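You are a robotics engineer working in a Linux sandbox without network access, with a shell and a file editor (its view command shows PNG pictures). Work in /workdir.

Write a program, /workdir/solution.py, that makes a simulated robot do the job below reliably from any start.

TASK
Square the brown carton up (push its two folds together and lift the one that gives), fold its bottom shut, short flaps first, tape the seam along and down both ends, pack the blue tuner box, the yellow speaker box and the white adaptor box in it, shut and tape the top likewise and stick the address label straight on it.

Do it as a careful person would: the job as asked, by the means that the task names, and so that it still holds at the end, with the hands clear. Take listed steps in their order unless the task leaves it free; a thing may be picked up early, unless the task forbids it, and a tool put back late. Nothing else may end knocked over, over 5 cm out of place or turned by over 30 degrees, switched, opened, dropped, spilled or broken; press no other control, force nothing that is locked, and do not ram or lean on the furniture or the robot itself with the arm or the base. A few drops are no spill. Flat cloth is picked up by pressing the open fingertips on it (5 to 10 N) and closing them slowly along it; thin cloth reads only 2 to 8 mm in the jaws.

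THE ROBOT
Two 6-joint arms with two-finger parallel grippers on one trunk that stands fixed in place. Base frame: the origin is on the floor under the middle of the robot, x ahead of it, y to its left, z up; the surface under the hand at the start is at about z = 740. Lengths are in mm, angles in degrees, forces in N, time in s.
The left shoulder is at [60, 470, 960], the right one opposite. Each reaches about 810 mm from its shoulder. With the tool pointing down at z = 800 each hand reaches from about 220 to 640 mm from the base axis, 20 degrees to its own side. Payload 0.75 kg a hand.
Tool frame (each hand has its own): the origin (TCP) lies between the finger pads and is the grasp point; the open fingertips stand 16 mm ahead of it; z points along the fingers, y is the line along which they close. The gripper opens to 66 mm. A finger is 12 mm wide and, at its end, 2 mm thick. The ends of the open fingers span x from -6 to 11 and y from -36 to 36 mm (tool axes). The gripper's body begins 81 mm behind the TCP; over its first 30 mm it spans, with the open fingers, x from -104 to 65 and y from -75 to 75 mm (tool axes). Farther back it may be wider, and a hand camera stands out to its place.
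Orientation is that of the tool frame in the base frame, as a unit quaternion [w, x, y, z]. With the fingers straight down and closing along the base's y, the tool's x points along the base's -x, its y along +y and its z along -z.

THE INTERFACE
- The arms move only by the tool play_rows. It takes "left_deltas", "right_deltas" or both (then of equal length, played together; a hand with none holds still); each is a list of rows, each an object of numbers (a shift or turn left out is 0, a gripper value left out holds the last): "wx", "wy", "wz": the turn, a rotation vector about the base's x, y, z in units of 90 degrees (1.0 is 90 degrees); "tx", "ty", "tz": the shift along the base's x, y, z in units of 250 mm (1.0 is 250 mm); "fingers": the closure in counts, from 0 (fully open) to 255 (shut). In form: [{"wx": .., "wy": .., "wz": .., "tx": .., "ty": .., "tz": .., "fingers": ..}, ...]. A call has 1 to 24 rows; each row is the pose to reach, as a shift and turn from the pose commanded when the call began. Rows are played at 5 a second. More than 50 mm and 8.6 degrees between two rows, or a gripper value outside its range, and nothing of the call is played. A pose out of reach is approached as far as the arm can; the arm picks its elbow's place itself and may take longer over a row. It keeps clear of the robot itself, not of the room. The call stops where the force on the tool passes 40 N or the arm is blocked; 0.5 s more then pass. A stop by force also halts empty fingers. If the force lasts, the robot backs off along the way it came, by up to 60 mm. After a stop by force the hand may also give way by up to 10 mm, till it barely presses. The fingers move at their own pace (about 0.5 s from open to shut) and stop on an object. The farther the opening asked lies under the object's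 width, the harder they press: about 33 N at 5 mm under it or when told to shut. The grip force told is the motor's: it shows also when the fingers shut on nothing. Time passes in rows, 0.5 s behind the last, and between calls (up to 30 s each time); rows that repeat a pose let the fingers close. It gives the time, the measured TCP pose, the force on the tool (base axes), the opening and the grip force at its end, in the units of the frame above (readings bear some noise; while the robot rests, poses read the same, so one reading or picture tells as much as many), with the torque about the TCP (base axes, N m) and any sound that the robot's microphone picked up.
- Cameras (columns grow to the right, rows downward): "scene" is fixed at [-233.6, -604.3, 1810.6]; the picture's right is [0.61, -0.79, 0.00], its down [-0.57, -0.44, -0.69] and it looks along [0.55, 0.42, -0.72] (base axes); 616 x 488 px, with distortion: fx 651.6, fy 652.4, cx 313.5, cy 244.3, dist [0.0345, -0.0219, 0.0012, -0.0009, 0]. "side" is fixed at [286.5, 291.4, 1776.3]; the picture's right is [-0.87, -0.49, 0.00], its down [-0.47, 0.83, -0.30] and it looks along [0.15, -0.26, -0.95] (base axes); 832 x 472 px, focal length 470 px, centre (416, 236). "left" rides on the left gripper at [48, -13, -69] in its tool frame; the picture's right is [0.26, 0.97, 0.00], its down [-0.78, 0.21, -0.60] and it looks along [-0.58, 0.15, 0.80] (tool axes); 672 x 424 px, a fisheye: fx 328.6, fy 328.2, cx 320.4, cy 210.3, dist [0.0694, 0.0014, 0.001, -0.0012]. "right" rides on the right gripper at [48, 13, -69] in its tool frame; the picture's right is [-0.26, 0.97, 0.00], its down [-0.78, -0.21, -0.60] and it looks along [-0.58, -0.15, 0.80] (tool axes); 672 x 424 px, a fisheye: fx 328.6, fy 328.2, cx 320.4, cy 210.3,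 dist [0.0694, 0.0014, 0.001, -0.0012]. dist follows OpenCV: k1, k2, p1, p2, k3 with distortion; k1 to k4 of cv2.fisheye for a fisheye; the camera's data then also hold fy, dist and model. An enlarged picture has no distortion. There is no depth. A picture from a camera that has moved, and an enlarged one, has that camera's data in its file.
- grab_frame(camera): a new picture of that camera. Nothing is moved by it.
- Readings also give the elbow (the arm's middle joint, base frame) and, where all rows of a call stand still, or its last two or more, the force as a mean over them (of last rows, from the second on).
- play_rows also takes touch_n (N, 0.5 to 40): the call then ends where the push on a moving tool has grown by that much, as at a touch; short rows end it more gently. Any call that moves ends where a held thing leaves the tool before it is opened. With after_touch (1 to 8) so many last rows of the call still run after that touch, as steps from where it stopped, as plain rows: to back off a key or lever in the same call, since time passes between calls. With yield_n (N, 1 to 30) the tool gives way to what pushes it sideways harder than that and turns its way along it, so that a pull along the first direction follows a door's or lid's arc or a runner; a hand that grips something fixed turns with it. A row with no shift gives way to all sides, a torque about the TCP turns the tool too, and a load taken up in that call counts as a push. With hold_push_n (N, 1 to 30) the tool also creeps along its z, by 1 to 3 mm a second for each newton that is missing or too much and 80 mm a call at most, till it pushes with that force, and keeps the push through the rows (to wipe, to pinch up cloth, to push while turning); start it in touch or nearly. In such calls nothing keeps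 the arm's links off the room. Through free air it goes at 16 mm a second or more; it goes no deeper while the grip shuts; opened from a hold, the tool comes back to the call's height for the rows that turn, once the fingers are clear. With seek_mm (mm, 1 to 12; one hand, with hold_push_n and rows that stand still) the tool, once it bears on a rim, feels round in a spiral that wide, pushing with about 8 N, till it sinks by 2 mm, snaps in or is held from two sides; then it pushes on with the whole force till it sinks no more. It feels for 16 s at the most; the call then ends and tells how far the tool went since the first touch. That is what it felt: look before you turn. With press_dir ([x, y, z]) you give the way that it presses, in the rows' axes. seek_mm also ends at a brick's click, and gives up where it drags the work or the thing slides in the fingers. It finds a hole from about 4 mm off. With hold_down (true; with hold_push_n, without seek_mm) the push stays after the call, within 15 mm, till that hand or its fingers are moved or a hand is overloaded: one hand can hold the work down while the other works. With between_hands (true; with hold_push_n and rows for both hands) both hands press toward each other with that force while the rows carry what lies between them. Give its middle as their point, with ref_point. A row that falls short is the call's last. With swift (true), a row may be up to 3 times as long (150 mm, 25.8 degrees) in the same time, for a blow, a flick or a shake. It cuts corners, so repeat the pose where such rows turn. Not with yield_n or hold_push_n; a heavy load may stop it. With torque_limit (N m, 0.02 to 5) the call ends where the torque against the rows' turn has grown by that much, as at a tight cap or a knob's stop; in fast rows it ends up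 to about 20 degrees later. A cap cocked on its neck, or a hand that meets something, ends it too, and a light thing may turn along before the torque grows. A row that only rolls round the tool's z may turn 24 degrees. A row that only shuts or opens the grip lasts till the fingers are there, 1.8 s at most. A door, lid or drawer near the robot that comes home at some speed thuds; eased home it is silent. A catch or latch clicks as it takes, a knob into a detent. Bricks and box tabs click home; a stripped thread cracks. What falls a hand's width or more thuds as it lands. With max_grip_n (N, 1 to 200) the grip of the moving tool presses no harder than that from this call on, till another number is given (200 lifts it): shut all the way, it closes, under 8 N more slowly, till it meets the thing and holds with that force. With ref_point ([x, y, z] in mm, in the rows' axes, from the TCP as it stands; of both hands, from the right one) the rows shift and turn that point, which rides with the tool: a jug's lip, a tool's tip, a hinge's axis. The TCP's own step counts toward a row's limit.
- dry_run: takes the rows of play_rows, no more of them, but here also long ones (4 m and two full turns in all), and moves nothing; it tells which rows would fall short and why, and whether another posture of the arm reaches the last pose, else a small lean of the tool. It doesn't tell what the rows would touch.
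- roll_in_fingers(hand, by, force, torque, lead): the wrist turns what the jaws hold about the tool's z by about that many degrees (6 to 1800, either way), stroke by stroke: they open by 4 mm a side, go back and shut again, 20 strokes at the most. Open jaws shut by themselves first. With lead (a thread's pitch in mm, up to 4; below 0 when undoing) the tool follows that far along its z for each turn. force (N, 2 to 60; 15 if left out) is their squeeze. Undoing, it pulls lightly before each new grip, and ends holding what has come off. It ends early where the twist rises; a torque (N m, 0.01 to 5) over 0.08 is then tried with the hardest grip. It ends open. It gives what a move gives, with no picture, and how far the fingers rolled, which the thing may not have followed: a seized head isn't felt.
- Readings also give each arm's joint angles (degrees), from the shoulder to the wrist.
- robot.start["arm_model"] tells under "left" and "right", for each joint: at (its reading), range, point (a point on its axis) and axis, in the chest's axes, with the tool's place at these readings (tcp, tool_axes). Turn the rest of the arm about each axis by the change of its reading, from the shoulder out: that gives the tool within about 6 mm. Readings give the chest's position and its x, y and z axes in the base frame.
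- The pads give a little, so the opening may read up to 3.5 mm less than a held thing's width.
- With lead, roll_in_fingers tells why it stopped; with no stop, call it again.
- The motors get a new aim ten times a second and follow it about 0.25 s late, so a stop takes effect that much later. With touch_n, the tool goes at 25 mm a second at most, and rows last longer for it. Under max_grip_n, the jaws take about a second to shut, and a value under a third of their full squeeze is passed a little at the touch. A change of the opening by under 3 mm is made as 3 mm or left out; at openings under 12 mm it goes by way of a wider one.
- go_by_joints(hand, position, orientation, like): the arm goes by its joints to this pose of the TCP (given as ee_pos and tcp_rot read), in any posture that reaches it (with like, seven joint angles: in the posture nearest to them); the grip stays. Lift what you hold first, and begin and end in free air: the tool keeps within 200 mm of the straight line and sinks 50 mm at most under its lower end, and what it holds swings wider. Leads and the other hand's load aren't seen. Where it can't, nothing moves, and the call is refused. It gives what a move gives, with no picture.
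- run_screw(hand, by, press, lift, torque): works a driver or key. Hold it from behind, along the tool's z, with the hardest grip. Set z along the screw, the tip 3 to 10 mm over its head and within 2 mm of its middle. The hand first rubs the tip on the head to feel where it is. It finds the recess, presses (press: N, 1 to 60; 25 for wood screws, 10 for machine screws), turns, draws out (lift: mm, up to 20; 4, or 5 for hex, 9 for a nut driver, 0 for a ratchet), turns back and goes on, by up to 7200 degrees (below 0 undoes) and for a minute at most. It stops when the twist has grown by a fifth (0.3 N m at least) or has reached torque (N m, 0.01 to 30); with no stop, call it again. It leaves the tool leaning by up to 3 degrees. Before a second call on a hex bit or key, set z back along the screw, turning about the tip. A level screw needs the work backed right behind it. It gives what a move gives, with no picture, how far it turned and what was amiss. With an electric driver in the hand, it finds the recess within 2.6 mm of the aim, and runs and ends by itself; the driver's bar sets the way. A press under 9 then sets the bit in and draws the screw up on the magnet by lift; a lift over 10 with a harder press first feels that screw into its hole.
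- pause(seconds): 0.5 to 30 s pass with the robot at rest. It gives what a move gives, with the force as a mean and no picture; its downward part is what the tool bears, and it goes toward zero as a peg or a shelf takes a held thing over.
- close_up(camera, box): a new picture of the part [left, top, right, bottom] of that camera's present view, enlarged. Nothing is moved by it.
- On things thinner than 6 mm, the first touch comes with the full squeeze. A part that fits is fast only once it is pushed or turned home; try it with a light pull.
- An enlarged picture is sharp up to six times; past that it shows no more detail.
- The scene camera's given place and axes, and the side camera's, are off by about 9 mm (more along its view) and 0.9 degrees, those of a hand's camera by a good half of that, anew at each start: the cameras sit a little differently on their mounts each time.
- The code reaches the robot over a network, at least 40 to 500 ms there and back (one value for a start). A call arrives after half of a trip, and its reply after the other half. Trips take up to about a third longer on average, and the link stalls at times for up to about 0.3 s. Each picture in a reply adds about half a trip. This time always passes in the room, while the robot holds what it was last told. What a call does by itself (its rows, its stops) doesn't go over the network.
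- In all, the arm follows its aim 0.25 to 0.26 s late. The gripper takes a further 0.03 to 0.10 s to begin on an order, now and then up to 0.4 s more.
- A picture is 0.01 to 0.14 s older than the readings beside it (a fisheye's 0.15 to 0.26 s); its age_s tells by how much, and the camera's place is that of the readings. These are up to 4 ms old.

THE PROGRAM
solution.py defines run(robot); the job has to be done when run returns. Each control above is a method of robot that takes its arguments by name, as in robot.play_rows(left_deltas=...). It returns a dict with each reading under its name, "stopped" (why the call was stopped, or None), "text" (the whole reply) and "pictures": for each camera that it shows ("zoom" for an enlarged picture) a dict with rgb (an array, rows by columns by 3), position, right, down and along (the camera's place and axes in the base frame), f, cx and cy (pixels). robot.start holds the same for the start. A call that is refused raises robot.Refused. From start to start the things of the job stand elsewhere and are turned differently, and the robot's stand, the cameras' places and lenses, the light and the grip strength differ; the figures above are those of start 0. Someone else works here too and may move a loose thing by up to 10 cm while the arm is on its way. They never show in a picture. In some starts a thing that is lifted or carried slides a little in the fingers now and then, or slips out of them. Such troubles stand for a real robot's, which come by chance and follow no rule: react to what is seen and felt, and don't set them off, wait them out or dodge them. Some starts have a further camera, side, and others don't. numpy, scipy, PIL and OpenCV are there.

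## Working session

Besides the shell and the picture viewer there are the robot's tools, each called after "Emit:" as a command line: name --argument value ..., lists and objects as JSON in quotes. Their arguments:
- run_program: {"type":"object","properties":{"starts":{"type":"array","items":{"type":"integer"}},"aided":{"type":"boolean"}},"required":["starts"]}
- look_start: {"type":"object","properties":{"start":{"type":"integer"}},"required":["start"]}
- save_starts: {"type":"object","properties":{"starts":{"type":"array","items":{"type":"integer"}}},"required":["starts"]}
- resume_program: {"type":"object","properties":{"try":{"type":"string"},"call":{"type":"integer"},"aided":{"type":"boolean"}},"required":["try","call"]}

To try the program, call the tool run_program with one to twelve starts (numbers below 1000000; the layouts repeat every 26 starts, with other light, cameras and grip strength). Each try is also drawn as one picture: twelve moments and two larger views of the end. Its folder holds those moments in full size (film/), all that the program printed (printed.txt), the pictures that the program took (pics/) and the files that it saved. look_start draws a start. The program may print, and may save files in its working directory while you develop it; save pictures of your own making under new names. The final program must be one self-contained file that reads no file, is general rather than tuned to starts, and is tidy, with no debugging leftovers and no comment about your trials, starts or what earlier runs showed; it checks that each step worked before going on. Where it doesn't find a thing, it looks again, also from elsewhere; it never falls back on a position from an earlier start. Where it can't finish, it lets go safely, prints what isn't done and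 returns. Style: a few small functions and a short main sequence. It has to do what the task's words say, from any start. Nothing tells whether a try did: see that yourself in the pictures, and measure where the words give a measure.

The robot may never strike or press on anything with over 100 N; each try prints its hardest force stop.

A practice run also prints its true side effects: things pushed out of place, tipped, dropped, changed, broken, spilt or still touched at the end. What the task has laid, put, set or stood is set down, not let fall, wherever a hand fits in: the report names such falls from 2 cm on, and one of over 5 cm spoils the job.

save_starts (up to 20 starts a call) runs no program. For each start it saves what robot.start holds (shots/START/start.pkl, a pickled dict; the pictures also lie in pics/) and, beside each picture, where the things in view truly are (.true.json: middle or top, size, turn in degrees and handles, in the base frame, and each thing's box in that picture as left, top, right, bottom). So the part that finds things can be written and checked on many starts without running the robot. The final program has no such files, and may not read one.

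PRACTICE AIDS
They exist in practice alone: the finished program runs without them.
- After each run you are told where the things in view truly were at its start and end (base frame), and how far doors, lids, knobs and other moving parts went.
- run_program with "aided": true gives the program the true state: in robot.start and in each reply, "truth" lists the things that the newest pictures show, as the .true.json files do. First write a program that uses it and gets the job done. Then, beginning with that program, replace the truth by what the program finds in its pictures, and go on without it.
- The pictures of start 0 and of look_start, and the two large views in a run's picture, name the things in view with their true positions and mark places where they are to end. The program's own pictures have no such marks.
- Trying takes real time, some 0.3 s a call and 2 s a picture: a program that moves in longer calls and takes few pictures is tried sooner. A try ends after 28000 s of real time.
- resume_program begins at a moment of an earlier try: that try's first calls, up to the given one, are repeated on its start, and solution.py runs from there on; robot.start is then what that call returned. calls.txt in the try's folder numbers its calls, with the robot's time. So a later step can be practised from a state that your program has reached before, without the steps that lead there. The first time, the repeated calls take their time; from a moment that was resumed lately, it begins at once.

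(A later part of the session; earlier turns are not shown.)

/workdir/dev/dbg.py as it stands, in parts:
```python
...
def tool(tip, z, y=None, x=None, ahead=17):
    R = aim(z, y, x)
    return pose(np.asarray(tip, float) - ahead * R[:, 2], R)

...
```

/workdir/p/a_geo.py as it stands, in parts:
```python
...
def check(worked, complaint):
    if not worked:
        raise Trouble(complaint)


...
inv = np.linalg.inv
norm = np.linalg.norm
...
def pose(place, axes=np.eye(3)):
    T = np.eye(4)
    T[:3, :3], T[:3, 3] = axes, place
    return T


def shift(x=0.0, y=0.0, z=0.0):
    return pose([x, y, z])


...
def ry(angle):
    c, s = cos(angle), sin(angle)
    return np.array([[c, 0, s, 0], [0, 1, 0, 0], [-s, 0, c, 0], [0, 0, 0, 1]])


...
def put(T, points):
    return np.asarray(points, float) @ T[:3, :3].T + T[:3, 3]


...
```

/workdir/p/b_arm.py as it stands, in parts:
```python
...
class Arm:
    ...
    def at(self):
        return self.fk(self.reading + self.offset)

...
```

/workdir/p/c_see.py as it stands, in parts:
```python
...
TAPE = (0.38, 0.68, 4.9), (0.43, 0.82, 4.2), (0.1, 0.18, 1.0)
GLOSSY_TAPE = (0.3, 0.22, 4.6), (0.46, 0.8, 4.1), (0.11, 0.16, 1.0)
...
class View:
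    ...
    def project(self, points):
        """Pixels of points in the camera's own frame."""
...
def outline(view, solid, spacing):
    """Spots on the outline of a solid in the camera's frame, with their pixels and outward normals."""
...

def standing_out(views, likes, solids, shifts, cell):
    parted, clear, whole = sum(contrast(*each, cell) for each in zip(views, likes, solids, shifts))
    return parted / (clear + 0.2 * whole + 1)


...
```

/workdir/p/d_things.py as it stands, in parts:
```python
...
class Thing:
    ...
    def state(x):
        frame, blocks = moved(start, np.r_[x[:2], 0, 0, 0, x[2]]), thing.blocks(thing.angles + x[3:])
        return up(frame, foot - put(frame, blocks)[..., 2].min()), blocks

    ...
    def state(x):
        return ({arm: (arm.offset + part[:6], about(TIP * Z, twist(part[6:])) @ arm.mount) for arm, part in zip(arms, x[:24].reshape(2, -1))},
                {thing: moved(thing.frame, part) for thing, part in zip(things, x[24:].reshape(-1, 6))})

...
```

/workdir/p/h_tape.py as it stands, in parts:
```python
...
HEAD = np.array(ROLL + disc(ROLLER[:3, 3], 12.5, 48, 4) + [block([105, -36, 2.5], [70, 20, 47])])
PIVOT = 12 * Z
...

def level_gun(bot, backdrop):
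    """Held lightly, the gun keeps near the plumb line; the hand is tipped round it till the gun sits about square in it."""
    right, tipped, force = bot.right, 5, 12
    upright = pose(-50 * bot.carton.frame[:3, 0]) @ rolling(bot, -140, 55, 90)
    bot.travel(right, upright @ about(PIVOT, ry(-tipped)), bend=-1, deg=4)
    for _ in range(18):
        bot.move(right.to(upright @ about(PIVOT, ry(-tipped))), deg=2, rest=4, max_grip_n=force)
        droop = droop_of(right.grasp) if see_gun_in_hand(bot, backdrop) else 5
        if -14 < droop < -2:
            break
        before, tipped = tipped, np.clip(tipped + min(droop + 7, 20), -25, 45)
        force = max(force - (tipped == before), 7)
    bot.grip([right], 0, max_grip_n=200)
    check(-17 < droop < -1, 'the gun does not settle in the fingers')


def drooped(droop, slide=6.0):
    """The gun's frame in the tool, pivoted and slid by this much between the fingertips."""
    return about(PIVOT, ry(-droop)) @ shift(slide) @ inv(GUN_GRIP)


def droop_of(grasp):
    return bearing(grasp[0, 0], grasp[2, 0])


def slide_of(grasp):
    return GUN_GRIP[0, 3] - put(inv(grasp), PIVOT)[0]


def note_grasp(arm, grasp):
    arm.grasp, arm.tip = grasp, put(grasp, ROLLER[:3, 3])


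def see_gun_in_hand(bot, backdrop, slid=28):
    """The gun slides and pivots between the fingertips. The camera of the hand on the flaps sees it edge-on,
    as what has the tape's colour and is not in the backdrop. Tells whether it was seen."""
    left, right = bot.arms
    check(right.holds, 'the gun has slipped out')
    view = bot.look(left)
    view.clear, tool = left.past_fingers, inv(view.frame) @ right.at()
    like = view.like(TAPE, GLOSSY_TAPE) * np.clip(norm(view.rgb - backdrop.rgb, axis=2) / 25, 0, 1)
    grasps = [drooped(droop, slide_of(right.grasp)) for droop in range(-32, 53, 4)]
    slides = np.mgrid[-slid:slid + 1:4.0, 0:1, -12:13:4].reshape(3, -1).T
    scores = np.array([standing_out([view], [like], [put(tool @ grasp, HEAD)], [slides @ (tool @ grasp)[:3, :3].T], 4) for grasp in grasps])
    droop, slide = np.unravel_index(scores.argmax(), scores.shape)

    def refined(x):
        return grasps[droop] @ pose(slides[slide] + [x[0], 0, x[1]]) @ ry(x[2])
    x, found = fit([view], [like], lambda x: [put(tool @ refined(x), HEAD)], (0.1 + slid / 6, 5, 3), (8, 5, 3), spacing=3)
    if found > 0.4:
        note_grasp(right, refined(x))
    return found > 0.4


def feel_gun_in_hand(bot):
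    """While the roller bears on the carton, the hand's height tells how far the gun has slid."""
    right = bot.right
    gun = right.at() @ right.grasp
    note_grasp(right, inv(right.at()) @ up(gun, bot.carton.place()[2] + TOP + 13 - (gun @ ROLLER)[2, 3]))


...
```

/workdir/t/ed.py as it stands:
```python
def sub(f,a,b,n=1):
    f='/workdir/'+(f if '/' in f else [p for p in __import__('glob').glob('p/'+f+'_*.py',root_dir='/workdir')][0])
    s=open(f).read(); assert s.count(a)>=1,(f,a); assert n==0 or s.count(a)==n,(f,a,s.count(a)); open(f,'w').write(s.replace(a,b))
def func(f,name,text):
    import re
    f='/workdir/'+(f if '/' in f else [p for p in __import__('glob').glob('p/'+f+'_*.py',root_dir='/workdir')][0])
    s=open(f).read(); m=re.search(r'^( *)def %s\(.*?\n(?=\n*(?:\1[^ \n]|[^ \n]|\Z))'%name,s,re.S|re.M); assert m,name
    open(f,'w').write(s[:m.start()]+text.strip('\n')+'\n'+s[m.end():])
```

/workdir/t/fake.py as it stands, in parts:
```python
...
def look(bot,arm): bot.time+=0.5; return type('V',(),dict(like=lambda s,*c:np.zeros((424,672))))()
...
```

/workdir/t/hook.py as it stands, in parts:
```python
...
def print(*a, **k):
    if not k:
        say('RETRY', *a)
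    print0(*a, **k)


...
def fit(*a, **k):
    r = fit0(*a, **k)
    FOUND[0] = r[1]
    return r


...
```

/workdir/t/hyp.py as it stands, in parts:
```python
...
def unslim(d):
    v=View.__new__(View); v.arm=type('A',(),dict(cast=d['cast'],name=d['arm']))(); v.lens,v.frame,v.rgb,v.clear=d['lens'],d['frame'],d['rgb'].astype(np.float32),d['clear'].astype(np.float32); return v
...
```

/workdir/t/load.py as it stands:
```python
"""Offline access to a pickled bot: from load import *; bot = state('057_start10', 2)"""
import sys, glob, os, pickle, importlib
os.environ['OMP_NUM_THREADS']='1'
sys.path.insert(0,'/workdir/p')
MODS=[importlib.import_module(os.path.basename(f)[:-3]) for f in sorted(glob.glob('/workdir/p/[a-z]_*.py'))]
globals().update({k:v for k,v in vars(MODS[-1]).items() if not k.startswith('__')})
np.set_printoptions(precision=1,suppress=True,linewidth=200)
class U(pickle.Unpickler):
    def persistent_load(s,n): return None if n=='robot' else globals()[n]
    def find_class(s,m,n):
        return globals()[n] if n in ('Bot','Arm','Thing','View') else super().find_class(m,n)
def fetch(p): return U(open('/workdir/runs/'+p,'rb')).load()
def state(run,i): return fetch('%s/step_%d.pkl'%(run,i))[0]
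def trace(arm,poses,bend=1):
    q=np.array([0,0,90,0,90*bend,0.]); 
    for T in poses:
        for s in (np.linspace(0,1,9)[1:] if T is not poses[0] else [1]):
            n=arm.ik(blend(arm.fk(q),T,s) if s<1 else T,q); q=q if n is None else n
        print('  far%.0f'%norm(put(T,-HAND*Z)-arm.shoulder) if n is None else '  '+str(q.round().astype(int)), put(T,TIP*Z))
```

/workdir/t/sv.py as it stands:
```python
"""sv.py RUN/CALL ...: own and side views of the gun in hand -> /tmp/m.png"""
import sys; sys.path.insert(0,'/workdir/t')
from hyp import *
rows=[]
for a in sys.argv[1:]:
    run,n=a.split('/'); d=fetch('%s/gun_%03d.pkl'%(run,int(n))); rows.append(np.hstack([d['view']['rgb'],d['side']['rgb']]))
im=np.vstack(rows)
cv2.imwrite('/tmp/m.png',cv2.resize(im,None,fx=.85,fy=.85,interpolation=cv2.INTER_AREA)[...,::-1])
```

```bash
cd /workdir; cat t/guntest.py t/hyp.py t/ed.py; python3 t/sv.py 078_start35/193 078_start35/205
```

```text
import sys,time; sys.path.insert(0,'/workdir/t')
from gunview import *
import h_tape
from multiprocessing import Pool
def seq(run):
    arm=type('A',(),dict(grasp=drooped(0)))(); out=[]
    for f in sorted(glob.glob(run+'/gun_*.pkl')):
        d=fetch(f[len('/workdir/runs/'):]); v=mkview(d['view'])
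        if 'lay' in d['where'] or d['gap']>22.3 or d['true'] is None or droop_of(d['true'])>20: continue
        arm.gap,arm.mount=d['gap'],d['mount']; bot=type('B',(),dict(right=arm,look=lambda s,a:v))()
        res=[]; h_tape.fit=lambda *a,**k:(res.append(fit(*a,**k)),res[-1])[1]
        ok=see_gun_in_hand(bot); g=arm.grasp; T=d['true']
        out.append('%s:%.0f%+.0f x%.0f z%.0f f%.0f/%.0f%s'%(f[-7:-4],droop_of(T),droop_of(g)-droop_of(T),*inv(g)[[0,2],3],100*res[0][1],100*res[1][1],'' if ok else '?'))
    return run[14:]+' '+' | '.join(out)
if __name__=='__main__':
    for r in Pool(2).map(seq,sorted(sum([glob.glob('/workdir/runs/%s*'%a) for a in sys.argv[1:]],[]))): print(r)
"""Found shares of the expected and the former state on saved finds."""
import sys; sys.path.insert(0,'/workdir/t')
from load import *
def unslim(d):
    v=View.__new__(View); v.arm=type('A',(),dict(cast=d['cast'],name=d['arm']))(); v.lens,v.frame,v.rgb,v.clear=d['lens'],d['frame'],d['rgb'].astype(np.float32),d['clear'].astype(np.float32); return v
if __name__=='__main__':
  for run in sys.argv[1:]:
    prev=None; out=[]
    for f in sorted(glob.glob('/workdir/runs/%s/find_*.pkl'%run)):
        d=fetch(f[14:])
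        if d['before'].name!='carton': continue
        views=[unslim(v) for v in d['views']]; give=d['options'].get('give',())
        if 'tape/see' in d['where']: prev=copy.deepcopy(d['before']); prev.angles[[1,3]]=50
        if prev is not None and len(views)==2:
            a=locate(d['before'],views,*(24,(-6,0,6),8),give); b=locate(prev,views,*(24,(-6,0,6),8),give)
            out.append('%s %.2f/%.2f %s'%(d['where'].split('/')[0].replace('fold_','')[:9],a[2],b[2],'' if b[2]<a[2]-.1 else str(b[1][:5].round().astype(int)).replace('  ',' ')))
        prev=d['after']
    print(run,' | '.join(out))
def sub(f,a,b,n=1):
    f='/workdir/'+(f if '/' in f else [p for p in __import__('glob').glob('p/'+f+'_*.py',root_dir='/workdir')][0])
    s=open(f).read(); assert s.count(a)>=1,(f,a); assert n==0 or s.count(a)==n,(f,a,s.count(a)); open(f,'w').write(s.replace(a,b))
def func(f,name,text):
    import re
    f='/workdir/'+(f if '/' in f else [p for p in __import__('glob').glob('p/'+f+'_*.py',root_dir='/workdir')][0])
    s=open(f).read(); m=re.search(r'^( *)def %s\(.*?\n(?=\n*(?:\1[^ \n]|[^ \n]|\Z))'%name,s,re.S|re.M); assert m,name
    open(f,'w').write(s[:m.start()]+text.strip('\n')+'\n'+s[m.end():])
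```

View /tmp/m.png

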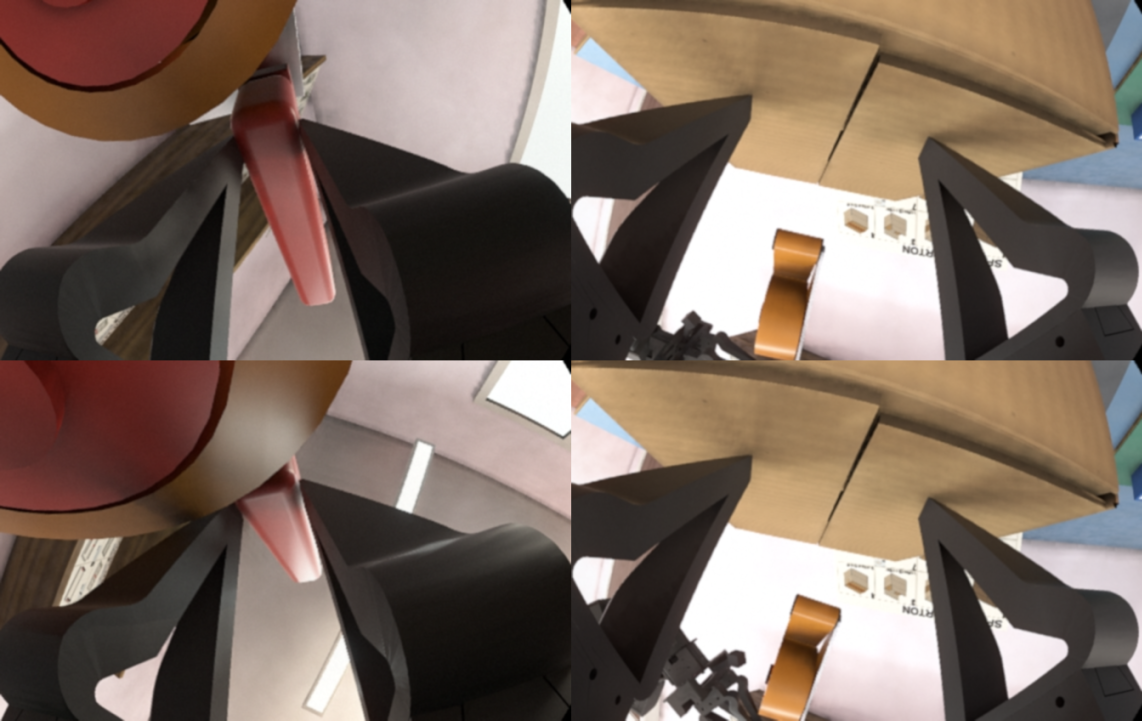

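```bash
cd /workdir; for d in runs/07[2-8]_start*; do echo -n "$(basename $d) "; grep -A1 "^GUN.*level_gun" $d/log.txt | grep -o -E "True|False" | cut -c1 | tr -d '\n'; echo; done | awk 'NF>1' | paste - - -; cat t/load.py; cat > t/guntest.py <<'E'
"""guntest.py RUNPREFIX...: see_gun_in_hand on the saved looks, each from the grasp that the run had before it."""
import sys,time,glob; sys.path.insert(0,'/workdir/t')
from hyp import *
import h_tape
from multiprocessing import Pool
def seq(run):
    out=[]
    for f in sorted(glob.glob(run+'/gun_*.pkl')):
        d=fetch(f[len('/workdir/runs/'):])
        if d['true'] is None or 'level' not in d['where']: continue
        v=unslim(d['side']); b=unslim(d['backdrop'])
        right=type('A',(),dict(grasp=d['before'],holds=1,at=lambda s:d['tool']))(); left=type('A',(),dict(past_fingers=v.clear))()
        bot=type('B',(),dict(right=right,arms=(left,right),look=lambda s,a:v))()
        res=[]; h_tape.fit=lambda *a,**k:(res.append(fit(*a,**k)),res[-1])[1]
        ok=see_gun_in_hand(bot,b); g=right.grasp; T=d['true']; e=put(inv(g),PIVOT)-put(inv(T),PIVOT)
        out.append((f[-7:-4],droop_of(T),droop_of(g)-droop_of(T),e[0],put(inv(g),PIVOT)[2]+16,res[-1][1],ok))
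    return run[14:],out
if __name__=='__main__':
    R=Pool(2).map(seq,sorted(sum([glob.glob('/workdir/runs/%s*'%a) for a in sys.argv[1:]],[])))
    for run,out in R:
        odd=[o for o in out if not o[6] or abs(o[2])>4 or abs(o[3])>10 or o[4]>13]
        print(run,len(out),'out %.0f..%.0f'%(min([o[4] for o in out if o[6]]+[99]),max([o[4] for o in out if o[6]]+[-99])),' | '.join('%s:%.0f%+.0f x%+.0f out%.0f f%.2f'%o[:6]+'?'*(not o[6]) for o in odd))
E
time python3 t/guntest.py 073 078
```

```text
072_start28 TTTTTTT	072_start34 TTTTTTTTTTTT	072_start35 TTTTTTT
072_start36 TTTTTTTTTTTT	072_start43 TTTTTT	072_start45 TTTTTTTTTTTTTTTTTFTTTTT
073_start27 TTTTTT	073_start29 TTTTTT	073_start30 TTTTTT
073_start32 FTTTTTT	073_start33 TTTTTT	073_start37 TTTTTTT
073_start38 TTTTTT	073_start41 TTTTTT	073_start44 TTT
073_start54 TTTTTT	078_start34 TTTTTTTTTTTTT	078_start35 FFFTTFFFFFF
078_start38 TTTTTT	078_start39 TTTTTT	078_start40 TTTTTTTT
078_start42 TTTTTT	078_start44 TTTTTT	078_start46 TTTTTT
078_start47 TTTTTT		
"""Offline access to a pickled bot: from load import *; bot = state('057_start10', 2)"""
import sys, glob, os, pickle, importlib
os.environ['OMP_NUM_THREADS']='1'
sys.path.insert(0,'/workdir/p')
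MODS=[importlib.import_module(os.path.basename(f)[:-3]) for f in sorted(glob.glob('/workdir/p/[a-z]_*.py'))]
globals().update({k:v for k,v in vars(MODS[-1]).items() if not k.startswith('__')})
np.set_printoptions(precision=1,suppress=True,linewidth=200)
class U(pickle.Unpickler):
    def persistent_load(s,n): return None if n=='robot' else globals()[n]
    def find_class(s,m,n):
        return globals()[n] if n in ('Bot','Arm','Thing','View') else super().find_class(m,n)
def fetch(p): return U(open('/workdir/runs/'+p,'rb')).load()
def state(run,i): return fetch('%s/step_%d.pkl'%(run,i))[0]
def trace(arm,poses,bend=1):
    q=np.array([0,0,90,0,90*bend,0.]); 
    for T in poses:
        for s in (np.linspace(0,1,9)[1:] if T is not poses[0] else [1]):
            n=arm.ik(blend(arm.fk(q),T,s) if s<1 else T,q); q=q if n is None else n
        print('  far%.0f'%norm(put(T,-HAND*Z)-arm.shoulder) if n is None else '  '+str(q.round().astype(int)), put(T,TIP*Z))
073_start27 6 out 99..-99 173:22-22 x-8 out0 f0.16? | 177:11+10 x-5 out1 f0.00? | 181:-12+25 x-2 out-4 f0.00? | 458:17-17 x-6 out0 f0.00? | 462:6+10 x-6 out4 f0.28? | 466:-5+11 x-6 out2 f0.24?
073_start29 6 out 99..-99 187:18-18 x-3 out0 f0.00? | 191:8+9 x+2 out9 f0.23? | 195:-4+11 x+2 out7 f0.04? | 526:13-13 x-3 out0 f0.00? | 530:10+1 x-0 out4 f0.00? | 534:-9+19 x+4 out6 f0.00?
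073_start30 6 out 99..-99 187:16-16 x-4 out0 f0.19? | 191:6+8 x-2 out-1 f0.32? | 195:-6+11 x+0 out1 f0.26? | 474:19-19 x-6 out0 f0.02? | 478:9+8 x-3 out1 f0.08? | 482:-11+21 x+1 out-2 f0.02?
073_start32 7 out 0..12 193:3+1 x+22 out8 f0.00? | 197:-8+10 x+2 out6 f0.26? | 473:17-17 x-3 out0 f0.10? | 477:5+11 x+2 out5 f0.00? | 481:-4+7 x+0 out6 f0.00?
073_start33 6 out 0..7 187:26-26 x-3 out0 f0.28? | 191:2-6 x-18 out7 f0.66 | 494:20-20 x-5 out0 f0.00? | 498:4+13 x+0 out8 f0.00? | 502:-8+12 x+1 out4 f0.04?
073_start37 7 out -4..7 189:5+0 x+23 out1 f0.00? | 193:3+0 x+6 out5 f0.00? | 197:-6+8 x-1 out6 f0.20? | 490:16+7 x-2 out7 f0.46 | 494:4+11 x+6 out-1 f0.07? | 498:-6+10 x-0 out4 f0.01?
073_start38 6 out 99..-99 184:18-18 x-7 out0 f0.00? | 188:6+10 x-3 out1 f0.00? | 192:-10+17 x-3 out-0 f0.00? | 477:21-21 x-7 out0 f0.12? | 481:9+10 x-6 out5 f0.08? | 485:-9+18 x-3 out-1 f0.10?
073_start41 6 out 3..13 190:4+9 x+23 out13 f0.00? | 194:-7-6 x-19 out13 f0.59 | 474:12-12 x-2 out0 f0.08? | 478:6+5 x-0 out8 f0.08? | 482:-8+14 x-1 out9 f0.11?
073_start44 3 out 99..-99 193:19-19 x-4 out0 f0.00? | 197:2+16 x+1 out-0 f0.00? | 201:-6+8 x-1 out0 f0.00?
073_start54 6 out 99..-99 191:20-20 x-4 out0 f0.00? | 195:1+18 x-2 out5 f0.00? | 199:-6+5 x-4 out3 f0.00? | 476:11-11 x-2 out0 f0.08? | 480:2+8 x-2 out-0 f0.00? | 484:-6+8 x-3 out3 f0.20?
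078_start34 13 out 99..-99 192:1-1 x-3 out0 f0.00? | 196:2+0 x-2 out6 f0.00? | 200:1-1 x-1 out8 f0.00? | 204:2-2 x-3 out13 f0.00? | 208:0+1 x-3 out7 f0.00? | 212:-10+13 x-3 out4 f0.00? | 489:-0+0 x-4 out0 f0.01? | 493:-1+0 x+0 out8 f0.20? | 497:-0-0 x-2 out7 f0.02? | 501:-0-1 x-3 out9 f0.28? | 505:-0-1 x-2 out10 f0.00? | 509:-2+3 x-1 out6 f0.00? | 513:-11+10 x-2 out6 f0.00?
078_start35 11 out -5..26 193:-3+3 x-13 out0 f0.10? | 197:-6+6 x-12 out0 f0.20? | 201:-19+11 x+2 out-5 f0.42 | 205:-33+33 x-15 out0 f0.17? | 209:-32+6 x-2 out11 f0.54 | 213:-33+9 x-5 out6 f0.64 | 217:-32+1 x-2 out26 f0.95 | 221:-32+4 x-1 out16 f0.74 | 225:-32+7 x-4 out12 f0.55 | 229:-33+6 x-4 out11 f0.67 | 233:-58+31 x+84 out17 f0.00?
078_start38 6 out 99..-99 185:16-16 x-6 out0 f0.00? | 189:8+9 x-4 out-0 f0.00? | 193:-9+16 x-4 out2 f0.00? | 461:21-21 x-8 out0 f0.03? | 465:7+13 x-4 out1 f0.11? | 469:-6+10 x-5 out9 f0.01?
078_start39 6 out 99..-99 192:18-18 x-3 out0 f0.10? | 196:7+10 x-1 out5 f0.23? | 200:-11+20 x+2 out-0 f0.21? | 489:7-7 x+2 out0 f0.36? | 493:7+0 x-1 out2 f0.00? | 497:-3+9 x-1 out6 f0.02?
078_start40 8 out 99..-99 183:22-22 x-4 out0 f0.00? | 187:6+14 x+0 out12 f0.00? | 191:-4+9 x+0 out8 f0.00? | 455:2-2 x-5 out0 f0.13? | 459:2-1 x-0 out8 f0.23? | 463:2-1 x-1 out6 f0.00? | 467:1-0 x+0 out10 f0.02? | 471:-6+7 x-0 out8 f0.00?
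078_start42 6 out 10..10 186:21-2 x-25 out10 f0.40 | 190:10+8 x-2 out11 f0.17? | 194:-3+13 x-4 out4 f0.15? | 482:18-18 x-7 out0 f0.00? | 486:14+2 x-4 out4 f0.00? | 490:-5+21 x-2 out-1 f0.00?
078_start44 6 out 99..-99 194:13-13 x-3 out0 f0.00? | 198:3+9 x+0 out-0 f0.00? | 202:-7+10 x-1 out-1 f0.00? | 479:20-20 x-3 out0 f0.13? | 483:3+17 x-2 out1 f0.11? | 487:-7+10 x-1 out0 f0.00?
078_start46 6 out 99..-99 190:24-24 x-7 out0 f0.00? | 194:7+16 x-3 out-4 f0.00? | 198:-11+20 x-2 out-5 f0.00? | 480:11-11 x+1 out0 f0.01? | 484:3+8 x-4 out-3 f0.01? | 488:-6+9 x-4 out1 f0.08?
078_start47 6 out 15..15 193:20-20 x+1 out0 f0.36? | 197:2-3 x-19 out15 f0.43 | 201:-9+11 x+3 out9 f0.28? | 479:18-18 x+0 out0 f0.04? | 483:2+16 x+3 out11 f0.08? | 487:-11+12 x+3 out9 f0.04?
078_start48 0 out 99..-99 
real	0m17.203s
user	0m29.366s
sys	0m1.058s
```

```bash
cd /workdir; python3 - <<'E'
import sys; sys.path.insert(0,'/workdir/t')
from ed import *
sub('t/guntest.py',"    out=[]\n","    out=[]; mask=state(run[14:],1).left.past_fingers\n")
sub('t/guntest.py',"past_fingers=v.clear","past_fingers=mask")
E
python3 t/guntest.py 073 078 | awk '{print}' | cut -c1-330; python3 - <<'E'
import sys; sys.path.insert(0,'/workdir/t')
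from ed import *
sub('h',"0:1, -12:13:4]","0:1, -36:13:4]")
E
echo; python3 t/guntest.py 073 078 | cut -c1-330
```

```text
073_start27 6 out -4..5 
073_start29 6 out 4..9 
073_start30 6 out -3..4 
073_start32 7 out 0..9 189:6-3 x+23 out9 f0.56 | 193:3-1 x+23 out5 f0.51
073_start33 6 out 1..15 195:-6-5 x+22 out15 f0.44
073_start37 7 out -0..8 
073_start38 6 out -1..12 
073_start41 6 out 8..14 186:16-3 x+21 out14 f0.65
073_start44 3 out -0..0 
073_start54 6 out -0..6 
078_start34 13 out 4..12 
078_start35 11 out 29..32 193:-3+1 x-3 out29 f0.58 | 197:-6+6 x-12 out0 f0.23? | 201:-19+1 x-2 out32 f0.60 | 205:-33+33 x-15 out0 f0.13? | 209:-32+1 x-1 out29 f0.39? | 213:-33+6 x+20 out17 f0.38? | 217:-32+5 x+21 out17 f0.30? | 221:-32+6 x+21 out17 f0.08? | 225:-32+6 x+19 out17 f0.25? | 229:-33+7 x+19 out17 f0.26? | 233:-58+31 x
078_start38 6 out 0..9 
078_start39 6 out 2..6 
078_start40 8 out 6..12 
078_start42 6 out -1..12 
078_start44 6 out -1..4 
078_start46 6 out -5..2 
078_start47 6 out 9..12 
078_start48 0 out 99..-99 

073_start27 6 out -3..26 177:11-6 x-6 out24 f0.43 | 466:-5-6 x-8 out26 f0.42
073_start29 6 out 4..9 
073_start30 6 out -3..4 
073_start32 7 out 0..9 189:6-3 x+23 out9 f0.56 | 193:3-1 x+23 out5 f0.51
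073_start33 6 out 1..17 191:2-5 x+23 out15 f0.45 | 195:-6-6 x+22 out17 f0.43 | 498:4-3 x+1 out13 f0.54
073_start37 7 out -0..8 
073_start38 6 out -0..13 481:9-4 x-6 out13 f0.50
073_start41 6 out 8..22 186:16-3 x+21 out14 f0.65 | 194:-7-5 x+20 out22 f0.40 | 478:6-3 x-2 out20 f0.43 | 482:-8-3 x-2 out17 f0.51
073_start44 3 out -0..0 
073_start54 6 out -0..6 
078_start34 13 out 6..15 200:1-3 x-3 out15 f0.56 | 208:0+1 x-3 out7 f0.35? | 501:-0-1 x-3 out13 f0.56
078_start35 11 out 29..39 193:-3-0 x-2 out34 f0.58 | 197:-6-2 x-1 out36 f0.80 | 201:-19-1 x-1 out37 f0.80 | 205:-33+0 x-3 out32 f0.77 | 209:-32+1 x-3 out29 f0.47 | 213:-33+6 x+20 out17 f0.38? | 217:-32+5 x+21 out17 f0.35? | 221:-32+1 x+21 out30 f0.59 | 225:-32+1 x+3 out31 f0.56 | 229:-33-2 x+22 out39 f0.80 | 233:-58+31 x+84 out1
078_start38 6 out 0..21 189:8-6 x-5 out21 f0.44 | 193:-9-4 x-5 out16 f0.50 | 465:7-5 x-5 out17 f0.44
078_start39 6 out 2..17 497:-3-4 x-1 out17 f0.44
078_start40 8 out 6..17 187:6-3 x-1 out15 f0.50 | 467:1-3 x-1 out17 f0.50
078_start42 6 out -1..23 190:10-6 x-2 out23 f0.42
078_start44 6 out -1..4 
078_start46 6 out -5..2 
078_start47 6 out 11..18 193:20-3 x+2 out15 f0.59 | 197:2-4 x+3 out18 f0.53 | 201:-9-2 x+2 out14 f0.58 | 483:2-2 x+3 out16 f0.49
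078_start48 0 out 99..-99 
```

```bash
cd /workdir; python3 - <<'E'
import sys; sys.path.insert(0,'/workdir/t')
from ed import *
func('h','see_gun_in_hand','''
def see_gun_in_hand(bot, backdrop, slid=28):
    """The gun slides and pivots between the fingertips. The camera of the hand on the flaps sees it edge-on,
    as what has the tape's colour and is not in the backdrop. Tells whether it was seen."""
    left, right = bot.arms
    check(right.holds, 'the gun has slipped out')
    view = bot.look(left)
    view.clear, tool = left.past_fingers, inv(view.frame) @ right.at()
    like = view.like(TAPE, GLOSSY_TAPE) * np.clip(norm(view.rgb - backdrop.rgb, axis=2) / 25, 0, 1)
    slides = np.mgrid[-slid:slid + 1:4.0, 0:1, -36:13:4].reshape(3, -1).T

    def rough(droop):
        grasp = drooped(droop, slide_of(right.grasp))
        scores = standing_out([view], [like], [put(tool @ grasp, HEAD)], [slides @ (tool @ grasp)[:3, :3].T], 4)
        return [(scores[part].max(), grasp @ pose(slides[part][scores[part].argmax()])) for part in np.array_split(range(len(slides)), 3)]

    def fine(grasp):
        def varied(x):
            return grasp @ shift(x[0], 0, x[1]) @ ry(x[2])
        x, found = fit([view], [like], lambda x: [put(tool @ varied(x), HEAD)], (0.1 + slid / 6, 5, 3), (8, 5, 3), spacing=3)
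        return found, varied(x)
    guesses = sorted((guess for droop in range(-32, 53, 4) for guess in rough(droop)), key=itemgetter(0))
    found, grasp = max((fine(grasp) for _, grasp in guesses[-10:]), key=itemgetter(0))
    if found > 0.4:
        note_grasp(right, grasp)
    return found > 0.4
''')
sub('a',"import re\n","import re\nfrom operator import itemgetter\n")
sub('t/guntest.py',"res[-1][1],ok","max(r[1] for r in res),ok")
E
time python3 t/guntest.py 073 078 | cut -c1-330
```

```text
073_start27 6 out -4..9 
073_start29 6 out 5..12 195:-4-2 x+22 out8 f0.54 | 530:10-2 x+23 out6 f0.52 | 534:-9-2 x+24 out8 f0.51
073_start30 6 out -3..11 187:16-2 x-13 out-0 f0.76 | 482:-11-4 x-1 out11 f0.50
073_start32 7 out 0..9 193:3-1 x+23 out5 f0.51 | 197:-8-0 x+23 out4 f0.51
073_start33 6 out 2..14 195:-6-4 x+0 out14 f0.56
073_start37 7 out -0..10 
073_start38 6 out -1..3 
073_start41 6 out 8..21 186:16-1 x-13 out11 f0.69 | 190:4-4 x-3 out18 f0.54 | 194:-7-4 x-3 out21 f0.49 | 474:12-1 x+22 out8 f0.63 | 482:-8-4 x-2 out17 f0.52
073_start44 3 out -1..6 
073_start54 6 out -0..9 
078_start34 13 out 4..12 192:1+1 x+22 out5 f0.69 | 489:-0+0 x+22 out8 f0.68 | 493:-1+1 x+21 out6 f0.69 | 497:-0-2 x+21 out12 f0.81
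078_start35 11 out 29..37 193:-3-0 x-2 out34 f0.59 | 197:-6-2 x-1 out36 f0.82 | 201:-19-1 x-1 out37 f0.80 | 205:-33+0 x-3 out32 f0.77 | 209:-32+1 x-3 out30 f0.47 | 213:-33+6 x+20 out17 f0.39? | 217:-32+5 x+21 out17 f0.36? | 221:-32+2 x+42 out29 f0.66 | 225:-32+0 x+21 out35 f0.66 | 229:-33-1 x+22 out37 f0.81 | 233:-58+31 x+84 out
078_start38 6 out -1..6 
078_start39 6 out 2..7 
078_start40 8 out 7..18 187:6-4 x-1 out18 f0.54 | 191:-4+0 x+16 out7 f0.55
078_start42 6 out -2..12 190:10-2 x+19 out5 f0.50
078_start44 6 out -2..6 
078_start46 6 out -6..2 
078_start47 6 out 8..16 193:20-3 x+2 out15 f0.59 | 201:-9-3 x+2 out16 f0.59 | 487:-11-2 x+2 out14 f0.61
078_start48 0 out 99..-99 
real	0m52.329s
user	1m35.499s
sys	0m1.099s
```

```bash
cd /workdir; cat > t/gunshow.py <<'E'
"""gunshow.py RUN/CALL...: side view, like map, outline at the estimate (green) -> /tmp/m.png"""
import sys; sys.path.insert(0,'/workdir/t')
from hyp import *
import h_tape
tiles=[]
for a in sys.argv[1:]:
    run,n=a.split('/'); d=fetch('%s/gun_%03d.pkl'%(run,int(n))); mask=state(run,1).left.past_fingers
    v=unslim(d['side']); b=unslim(d['backdrop'])
    right=type('A',(),dict(grasp=d['before'],holds=1,at=lambda s:d['tool']))(); left=type('A',(),dict(past_fingers=mask))()
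    bot=type('B',(),dict(right=right,arms=(left,right),look=lambda s,a:v))()
    likes=[]; h_tape.fit=lambda *a,**k:(likes.append(a[1][0]),fit(*a,**k))[1]
    see_gun_in_hand(bot,b); tool=inv(v.frame)@d['tool']
    _,px,_=outline(v,put(tool@right.grasp,HEAD),3); _,pt,_=outline(v,put(tool@d['true'],HEAD),3)
    c=np.clip(pt.mean(0),[70,90],[600,424-90]).astype(int); c[1]=424-100; x0,y0=c[0]-60,c[1]-100; S=3
    crop=lambda im:cv2.resize(im[y0:y0+200,x0:x0+120],None,fx=S,fy=S,interpolation=cv2.INTER_CUBIC)
    A=crop(v.rgb).clip(0,255).astype(np.uint8); B=np.dstack([crop(likes[0]*255).clip(0,255).astype(np.uint8)]*3)
    for p in px: cv2.circle(B,(((p-[x0,y0])+.5)*S).astype(int).tolist(),1,(0,255,0),-1)
    for p in pt: cv2.circle(B,(((p-[x0,y0])+.5)*S).astype(int).tolist(),1,(255,0,255),-1)
    tiles.append(np.vstack([A[120:],B[120:]]))
cv2.imwrite('/tmp/m.png',np.hstack(tiles)[...,::-1])
E
python3 t/gunshow.py 073_start41/194 078_start34/192 073_start29/534 078_start47/201
```

```text
(no output)
```

View /tmp/m.png

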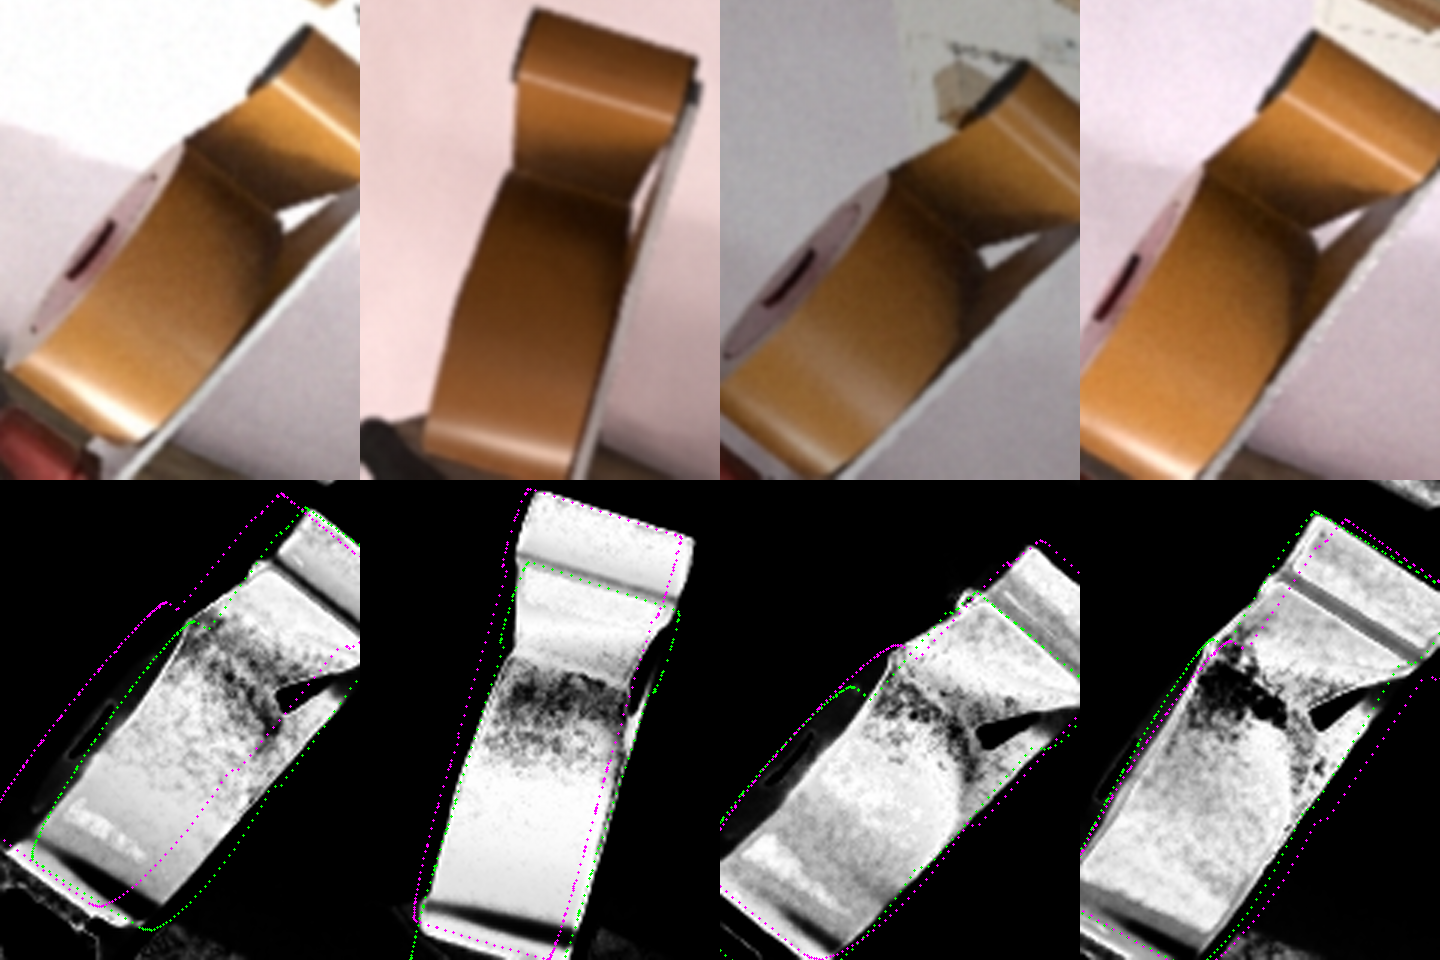

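```bash
cd /workdir; python3 - <<'E'
import sys; sys.path.insert(0,'/workdir/t')
from ed import *
sub('h',"/ 25, 0, 1)\n    slides","/ 25, 0, 1)\n    like = cv2.morphologyEx(like, cv2.MORPH_CLOSE, np.ones((7, 7)))\n    slides")
E
time python3 t/guntest.py 073 078 | cut -c1-330; sed -i 's/guesses\[-10:\]/guesses[-1:]/' p/h_tape.py;  python3 t/guntest.py 073 078 | cut -c1-330
```

```text
073_start27 6 out -4..5 
073_start29 6 out 5..8 195:-4-2 x+22 out8 f0.53
073_start30 6 out -3..1 
073_start32 7 out 0..10 193:3-3 x+23 out10 f0.48 | 197:-8-1 x+23 out6 f0.52
073_start33 6 out 3..14 195:-6-3 x-0 out14 f0.52
073_start37 7 out -0..5 
073_start38 6 out -0..3 
073_start41 6 out 8..17 482:-8-4 x-2 out17 f0.51
073_start44 3 out -3..-0 
073_start54 6 out -0..12 
078_start34 13 out 5..14 200:1-2 x-3 out14 f0.63 | 493:-1+1 x+21 out6 f0.67
078_start35 11 out 29..39 193:-3+1 x-2 out29 f0.62 | 197:-6-2 x-1 out36 f0.77 | 201:-19-1 x-1 out36 f0.71 | 205:-33+1 x-36 out33 f0.64 | 209:-32+1 x-3 out30 f0.48 | 213:-33+6 x+20 out17 f0.33? | 217:-32+5 x+21 out17 f0.39? | 221:-32+2 x+44 out29 f0.66 | 225:-32+1 x+3 out32 f0.61 | 229:-33-2 x+22 out39 f0.79 | 233:-58+31 x+84 out
078_start38 6 out -0..7 
078_start39 6 out 2..6 
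078_start40 8 out 6..13 
078_start42 6 out -1..12 
078_start44 6 out -1..6 
078_start46 6 out -5..2 
078_start47 6 out 6..13 201:-9-1 x+2 out13 f0.60
078_start48 0 out 99..-99 
073_start27 6 out -3..26 177:11-6 x-5 out24 f0.41 | 466:-5-6 x-8 out26 f0.41
073_start29 6 out 5..8 
073_start30 6 out -2..2 195:-6+11 x+0 out1 f0.38?
073_start32 7 out 4..7 185:6-6 x+0 out0 f0.35? | 193:3-1 x+23 out6 f0.45
073_start33 6 out 8..16 187:26-5 x+0 out16 f0.44
073_start37 7 out -0..4 185:5-5 x-1 out0 f0.38?
073_start38 6 out 0..13 481:9-4 x-6 out13 f0.50
073_start41 6 out 8..19 194:-7-2 x-3 out16 f0.48 | 478:6-3 x-2 out19 f0.44
073_start44 3 out -1..-0 
073_start54 6 out -0..4 
078_start34 13 out 5..15 200:1-3 x-3 out15 f0.58 | 208:0+1 x-3 out7 f0.32?
078_start35 11 out 29..36 193:-3+1 x-3 out29 f0.59 | 197:-6-2 x-1 out36 f0.76 | 201:-19-0 x-1 out33 f0.63 | 205:-33+1 x-3 out32 f0.54 | 209:-32+1 x-3 out30 f0.48 | 213:-33+6 x+20 out17 f0.33? | 217:-32+5 x+21 out17 f0.34? | 221:-32+1 x+20 out30 f0.49 | 225:-32+1 x+3 out32 f0.59 | 229:-33+0 x-1 out35 f0.68 | 233:-58+31 x+84 out17
078_start38 6 out 1..21 189:8-6 x-5 out21 f0.43 | 193:-9-4 x-5 out16 f0.48 | 465:7-5 x-5 out18 f0.43
078_start39 6 out 2..17 497:-3-4 x-1 out17 f0.43
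078_start40 8 out 6..25 187:6-3 x-1 out15 f0.48 | 467:1-3 x-1 out16 f0.48 | 471:-6-4 x-0 out25 f0.44
078_start42 6 out -0..12 190:10+8 x-2 out11 f0.36?
078_start44 6 out -1..1 
078_start46 6 out -4..2 
078_start47 6 out 10..15 193:20-2 x+2 out15 f0.60 | 201:-9-1 x+2 out13 f0.60
078_start48 0 out 99..-99 
real	0m50.794s
user	1m32.533s
sys	0m1.173s
```

```bash
cd /workdir; python3 - <<'E'
import sys; sys.path.insert(0,'/workdir/t')
from ed import *
sub('h','''        return found, varied(x)
''','''        return found + 2 * covered(view, like, put(tool @ varied(x), HEAD)), found, varied(x)
''')
sub('h',"found, grasp = max((fine(grasp) for _, grasp in guesses[-1:])","_, found, grasp = max((fine(grasp) for _, grasp in guesses[-10:])")
sub('c','''def standing_out(''','''def covered(view, like, solid):
    """The share of a colour that a solid in the camera's frame accounts for."""
    inside = np.zeros_like(like)
    for corners in view.project(solid).astype(np.int32):
        cv2.fillConvexPoly(inside, cv2.convexHull(corners), 1)
    return (like * inside).sum() / (like.sum() + 1)


def standing_out(''')
sub('t/guntest.py',"if d['true'] is None or 'level' not in d['where']: continue","if d['true'] is None: continue\n        slid=0 if 'level' not in d['where'] and out and out[-1][7] else 28")
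sub('t/guntest.py',"see_gun_in_hand(bot,b)","see_gun_in_hand(bot,b,slid)")
sub('t/guntest.py',"max(r[1] for r in res),ok","max(r[1] for r in res),ok,'level' not in d['where'] and slid")
sub('t/guntest.py',"abs(o[2])>4 or abs(o[3])>10 or o[4]>13","abs(o[2])>4 or abs(o[3])>10 or o[4]>15")
E
time python3 t/guntest.py 072 073 078 | cut -c1-330
```

```text
072_start28 11 out 1..13 
072_start34 16 out -1..13 236:-17-2 x-14 out12 f0.84
072_start35 11 out 0..10 
072_start36 16 out -7..8 
072_start43 10 out 4..8 
072_start45 27 out -7..9 
073_start27 10 out -4..5 
073_start29 10 out 2..8 
073_start30 10 out -5..1 
073_start32 11 out 0..7 202:-8+0 x+19 out2 f0.70
073_start33 10 out 2..14 
073_start37 11 out -3..5 513:-4-4 x-3 out4 f0.40?
073_start38 10 out -1..3 
073_start41 10 out 5..17 199:-7-1 x+21 out9 f0.65 | 482:-8-4 x-2 out17 f0.51
073_start44 5 out -4..-0 
073_start54 10 out -1..12 
078_start34 17 out 5..14 
078_start35 11 out 29..39 193:-3+1 x-2 out29 f0.62 | 197:-6-2 x-1 out36 f0.77 | 201:-19-1 x-1 out36 f0.71 | 205:-33+1 x-29 out33 f0.64 | 209:-32+1 x-3 out30 f0.48 | 213:-33+6 x+20 out17 f0.33? | 217:-32+5 x+21 out17 f0.39? | 221:-32+2 x+44 out29 f0.66 | 225:-32+1 x+3 out32 f0.61 | 229:-33-2 x+22 out39 f0.79 | 233:-58+31 x+84 out
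078_start38 10 out -0..7 
078_start39 10 out 2..6 
078_start40 12 out 3..12 
078_start42 10 out -1..12 
078_start44 10 out -1..6 
078_start46 10 out -5..2 
078_start47 10 out 6..13 
078_start48 0 out 99..-99 
real	1m44.664s
user	3m17.082s
sys	0m2.457s
```

```bash
cd /workdir; grep -A1 -E "^GUN #202" runs/073_start32/log.txt; grep -A1 -E "^GUN #199" runs/073_start41/log.txt; sed -i 's/c=np.clip(pt.mean(0).*c\[1\]=424-100; x0,y0=c\[0\]-60,c\[1\]-100; S=3/c=np.clip(np.median(pt,0),[100,100],[572,324]).astype(int); x0,y0=c[0]-100,c[1]-100; S=2/; s/x0:x0+120/x0:x0+200/; s/A\[120:\],B\[120:\]/A,B/' t/gunshow.py; python3 t/gunshow.py 073_start32/202 073_start41/199 073_start37/513
```

```text
GUN #202 run_tape/tape_first_end tcp in gun [-48.4 -18.1   0.7] droop -7.6 twist -0.4 roller [185.8  32.7 -26.6] (est [187.2  35.  -29.9])
    roller in carton [  -0.7 -178.5   38. ] True 0.50 est droop -7.5 tcp [-50.5 -17.   -2.7]
GUN #199 run_tape/tape_first_end tcp in gun [-48.8 -19.6  -5.8] droop -6.7 twist 0.4 roller [185.3  33.8 -30. ] (est [186.8  35.  -23.7])
    roller in carton [  -9.  -175.5   43. ] True 0.61 est droop -7.5 tcp [-49.3 -17.    3.5]
```

View /tmp/m.png

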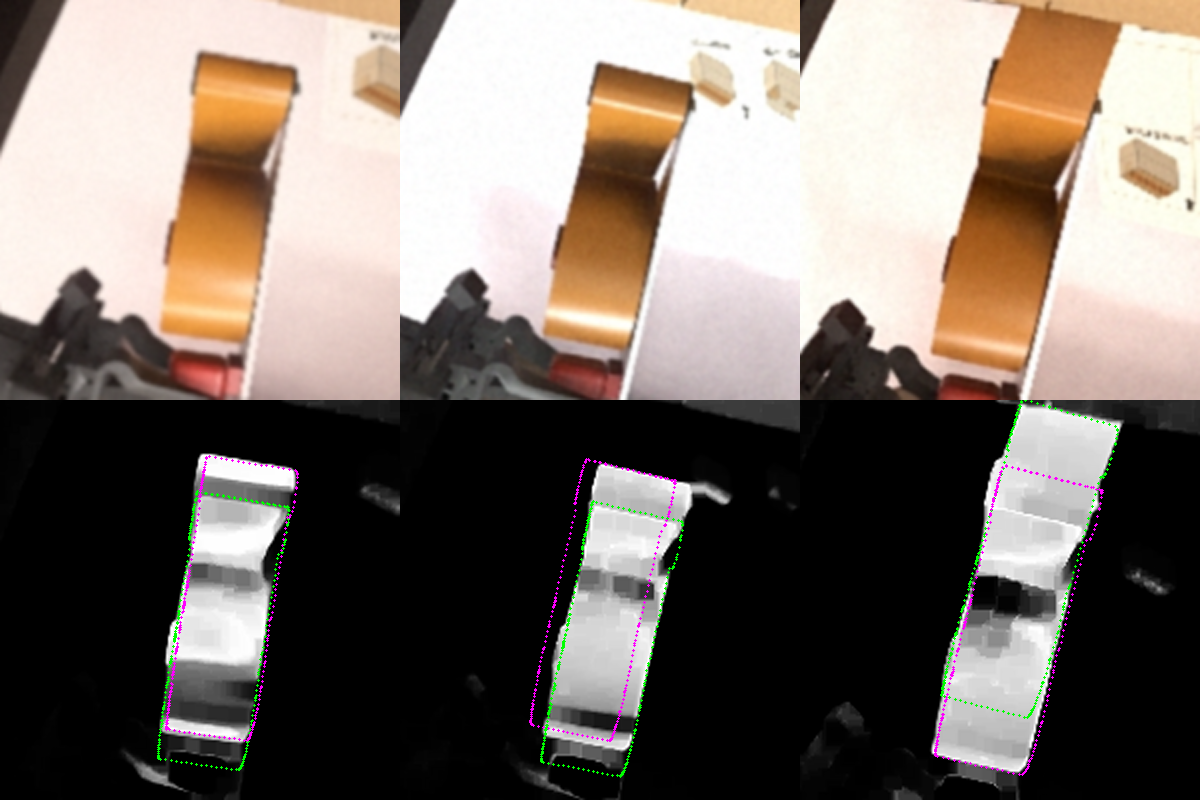

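```bash
cd /workdir; sed -i 's/found + 2 \* covered/found + 6 * covered/' p/h_tape.py; python3 t/guntest.py 072 073 078 | cut -c1-230
```

```text
072_start28 11 out 1..13 
072_start34 16 out -1..13 
072_start35 11 out 0..10 
072_start36 16 out -7..8 
072_start43 10 out 4..8 
072_start45 27 out -7..9 
073_start27 10 out -4..4 
073_start29 10 out 2..9 
073_start30 10 out -5..1 
073_start32 11 out 0..7 
073_start33 10 out 1..11 
073_start37 11 out -3..5 212:-6-1 x-1 out2 f0.40? | 513:-4-4 x-3 out4 f0.40?
073_start38 10 out -1..3 
073_start41 10 out 5..17 482:-8-4 x-2 out17 f0.51
073_start44 5 out -4..-0 
073_start54 10 out -1..10 
078_start34 17 out 5..12 
078_start35 11 out 29..39 193:-3+1 x-2 out29 f0.62 | 197:-6-2 x-1 out36 f0.77 | 201:-19+1 x-2 out32 f0.71 | 205:-33+1 x-3 out32 f0.64 | 209:-32+1 x-3 out30 f0.48 | 213:-33+6 x+20 out17 f0.33? | 217:-32+5 x+21 out17 f0.39? | 221:-3
078_start38 10 out -0..7 
078_start39 10 out 2..6 
078_start40 12 out 3..12 
078_start42 10 out -0..12 
078_start44 10 out -1..6 
078_start46 10 out -5..2 
078_start47 10 out 6..13 
078_start48 0 out 99..-99 
```

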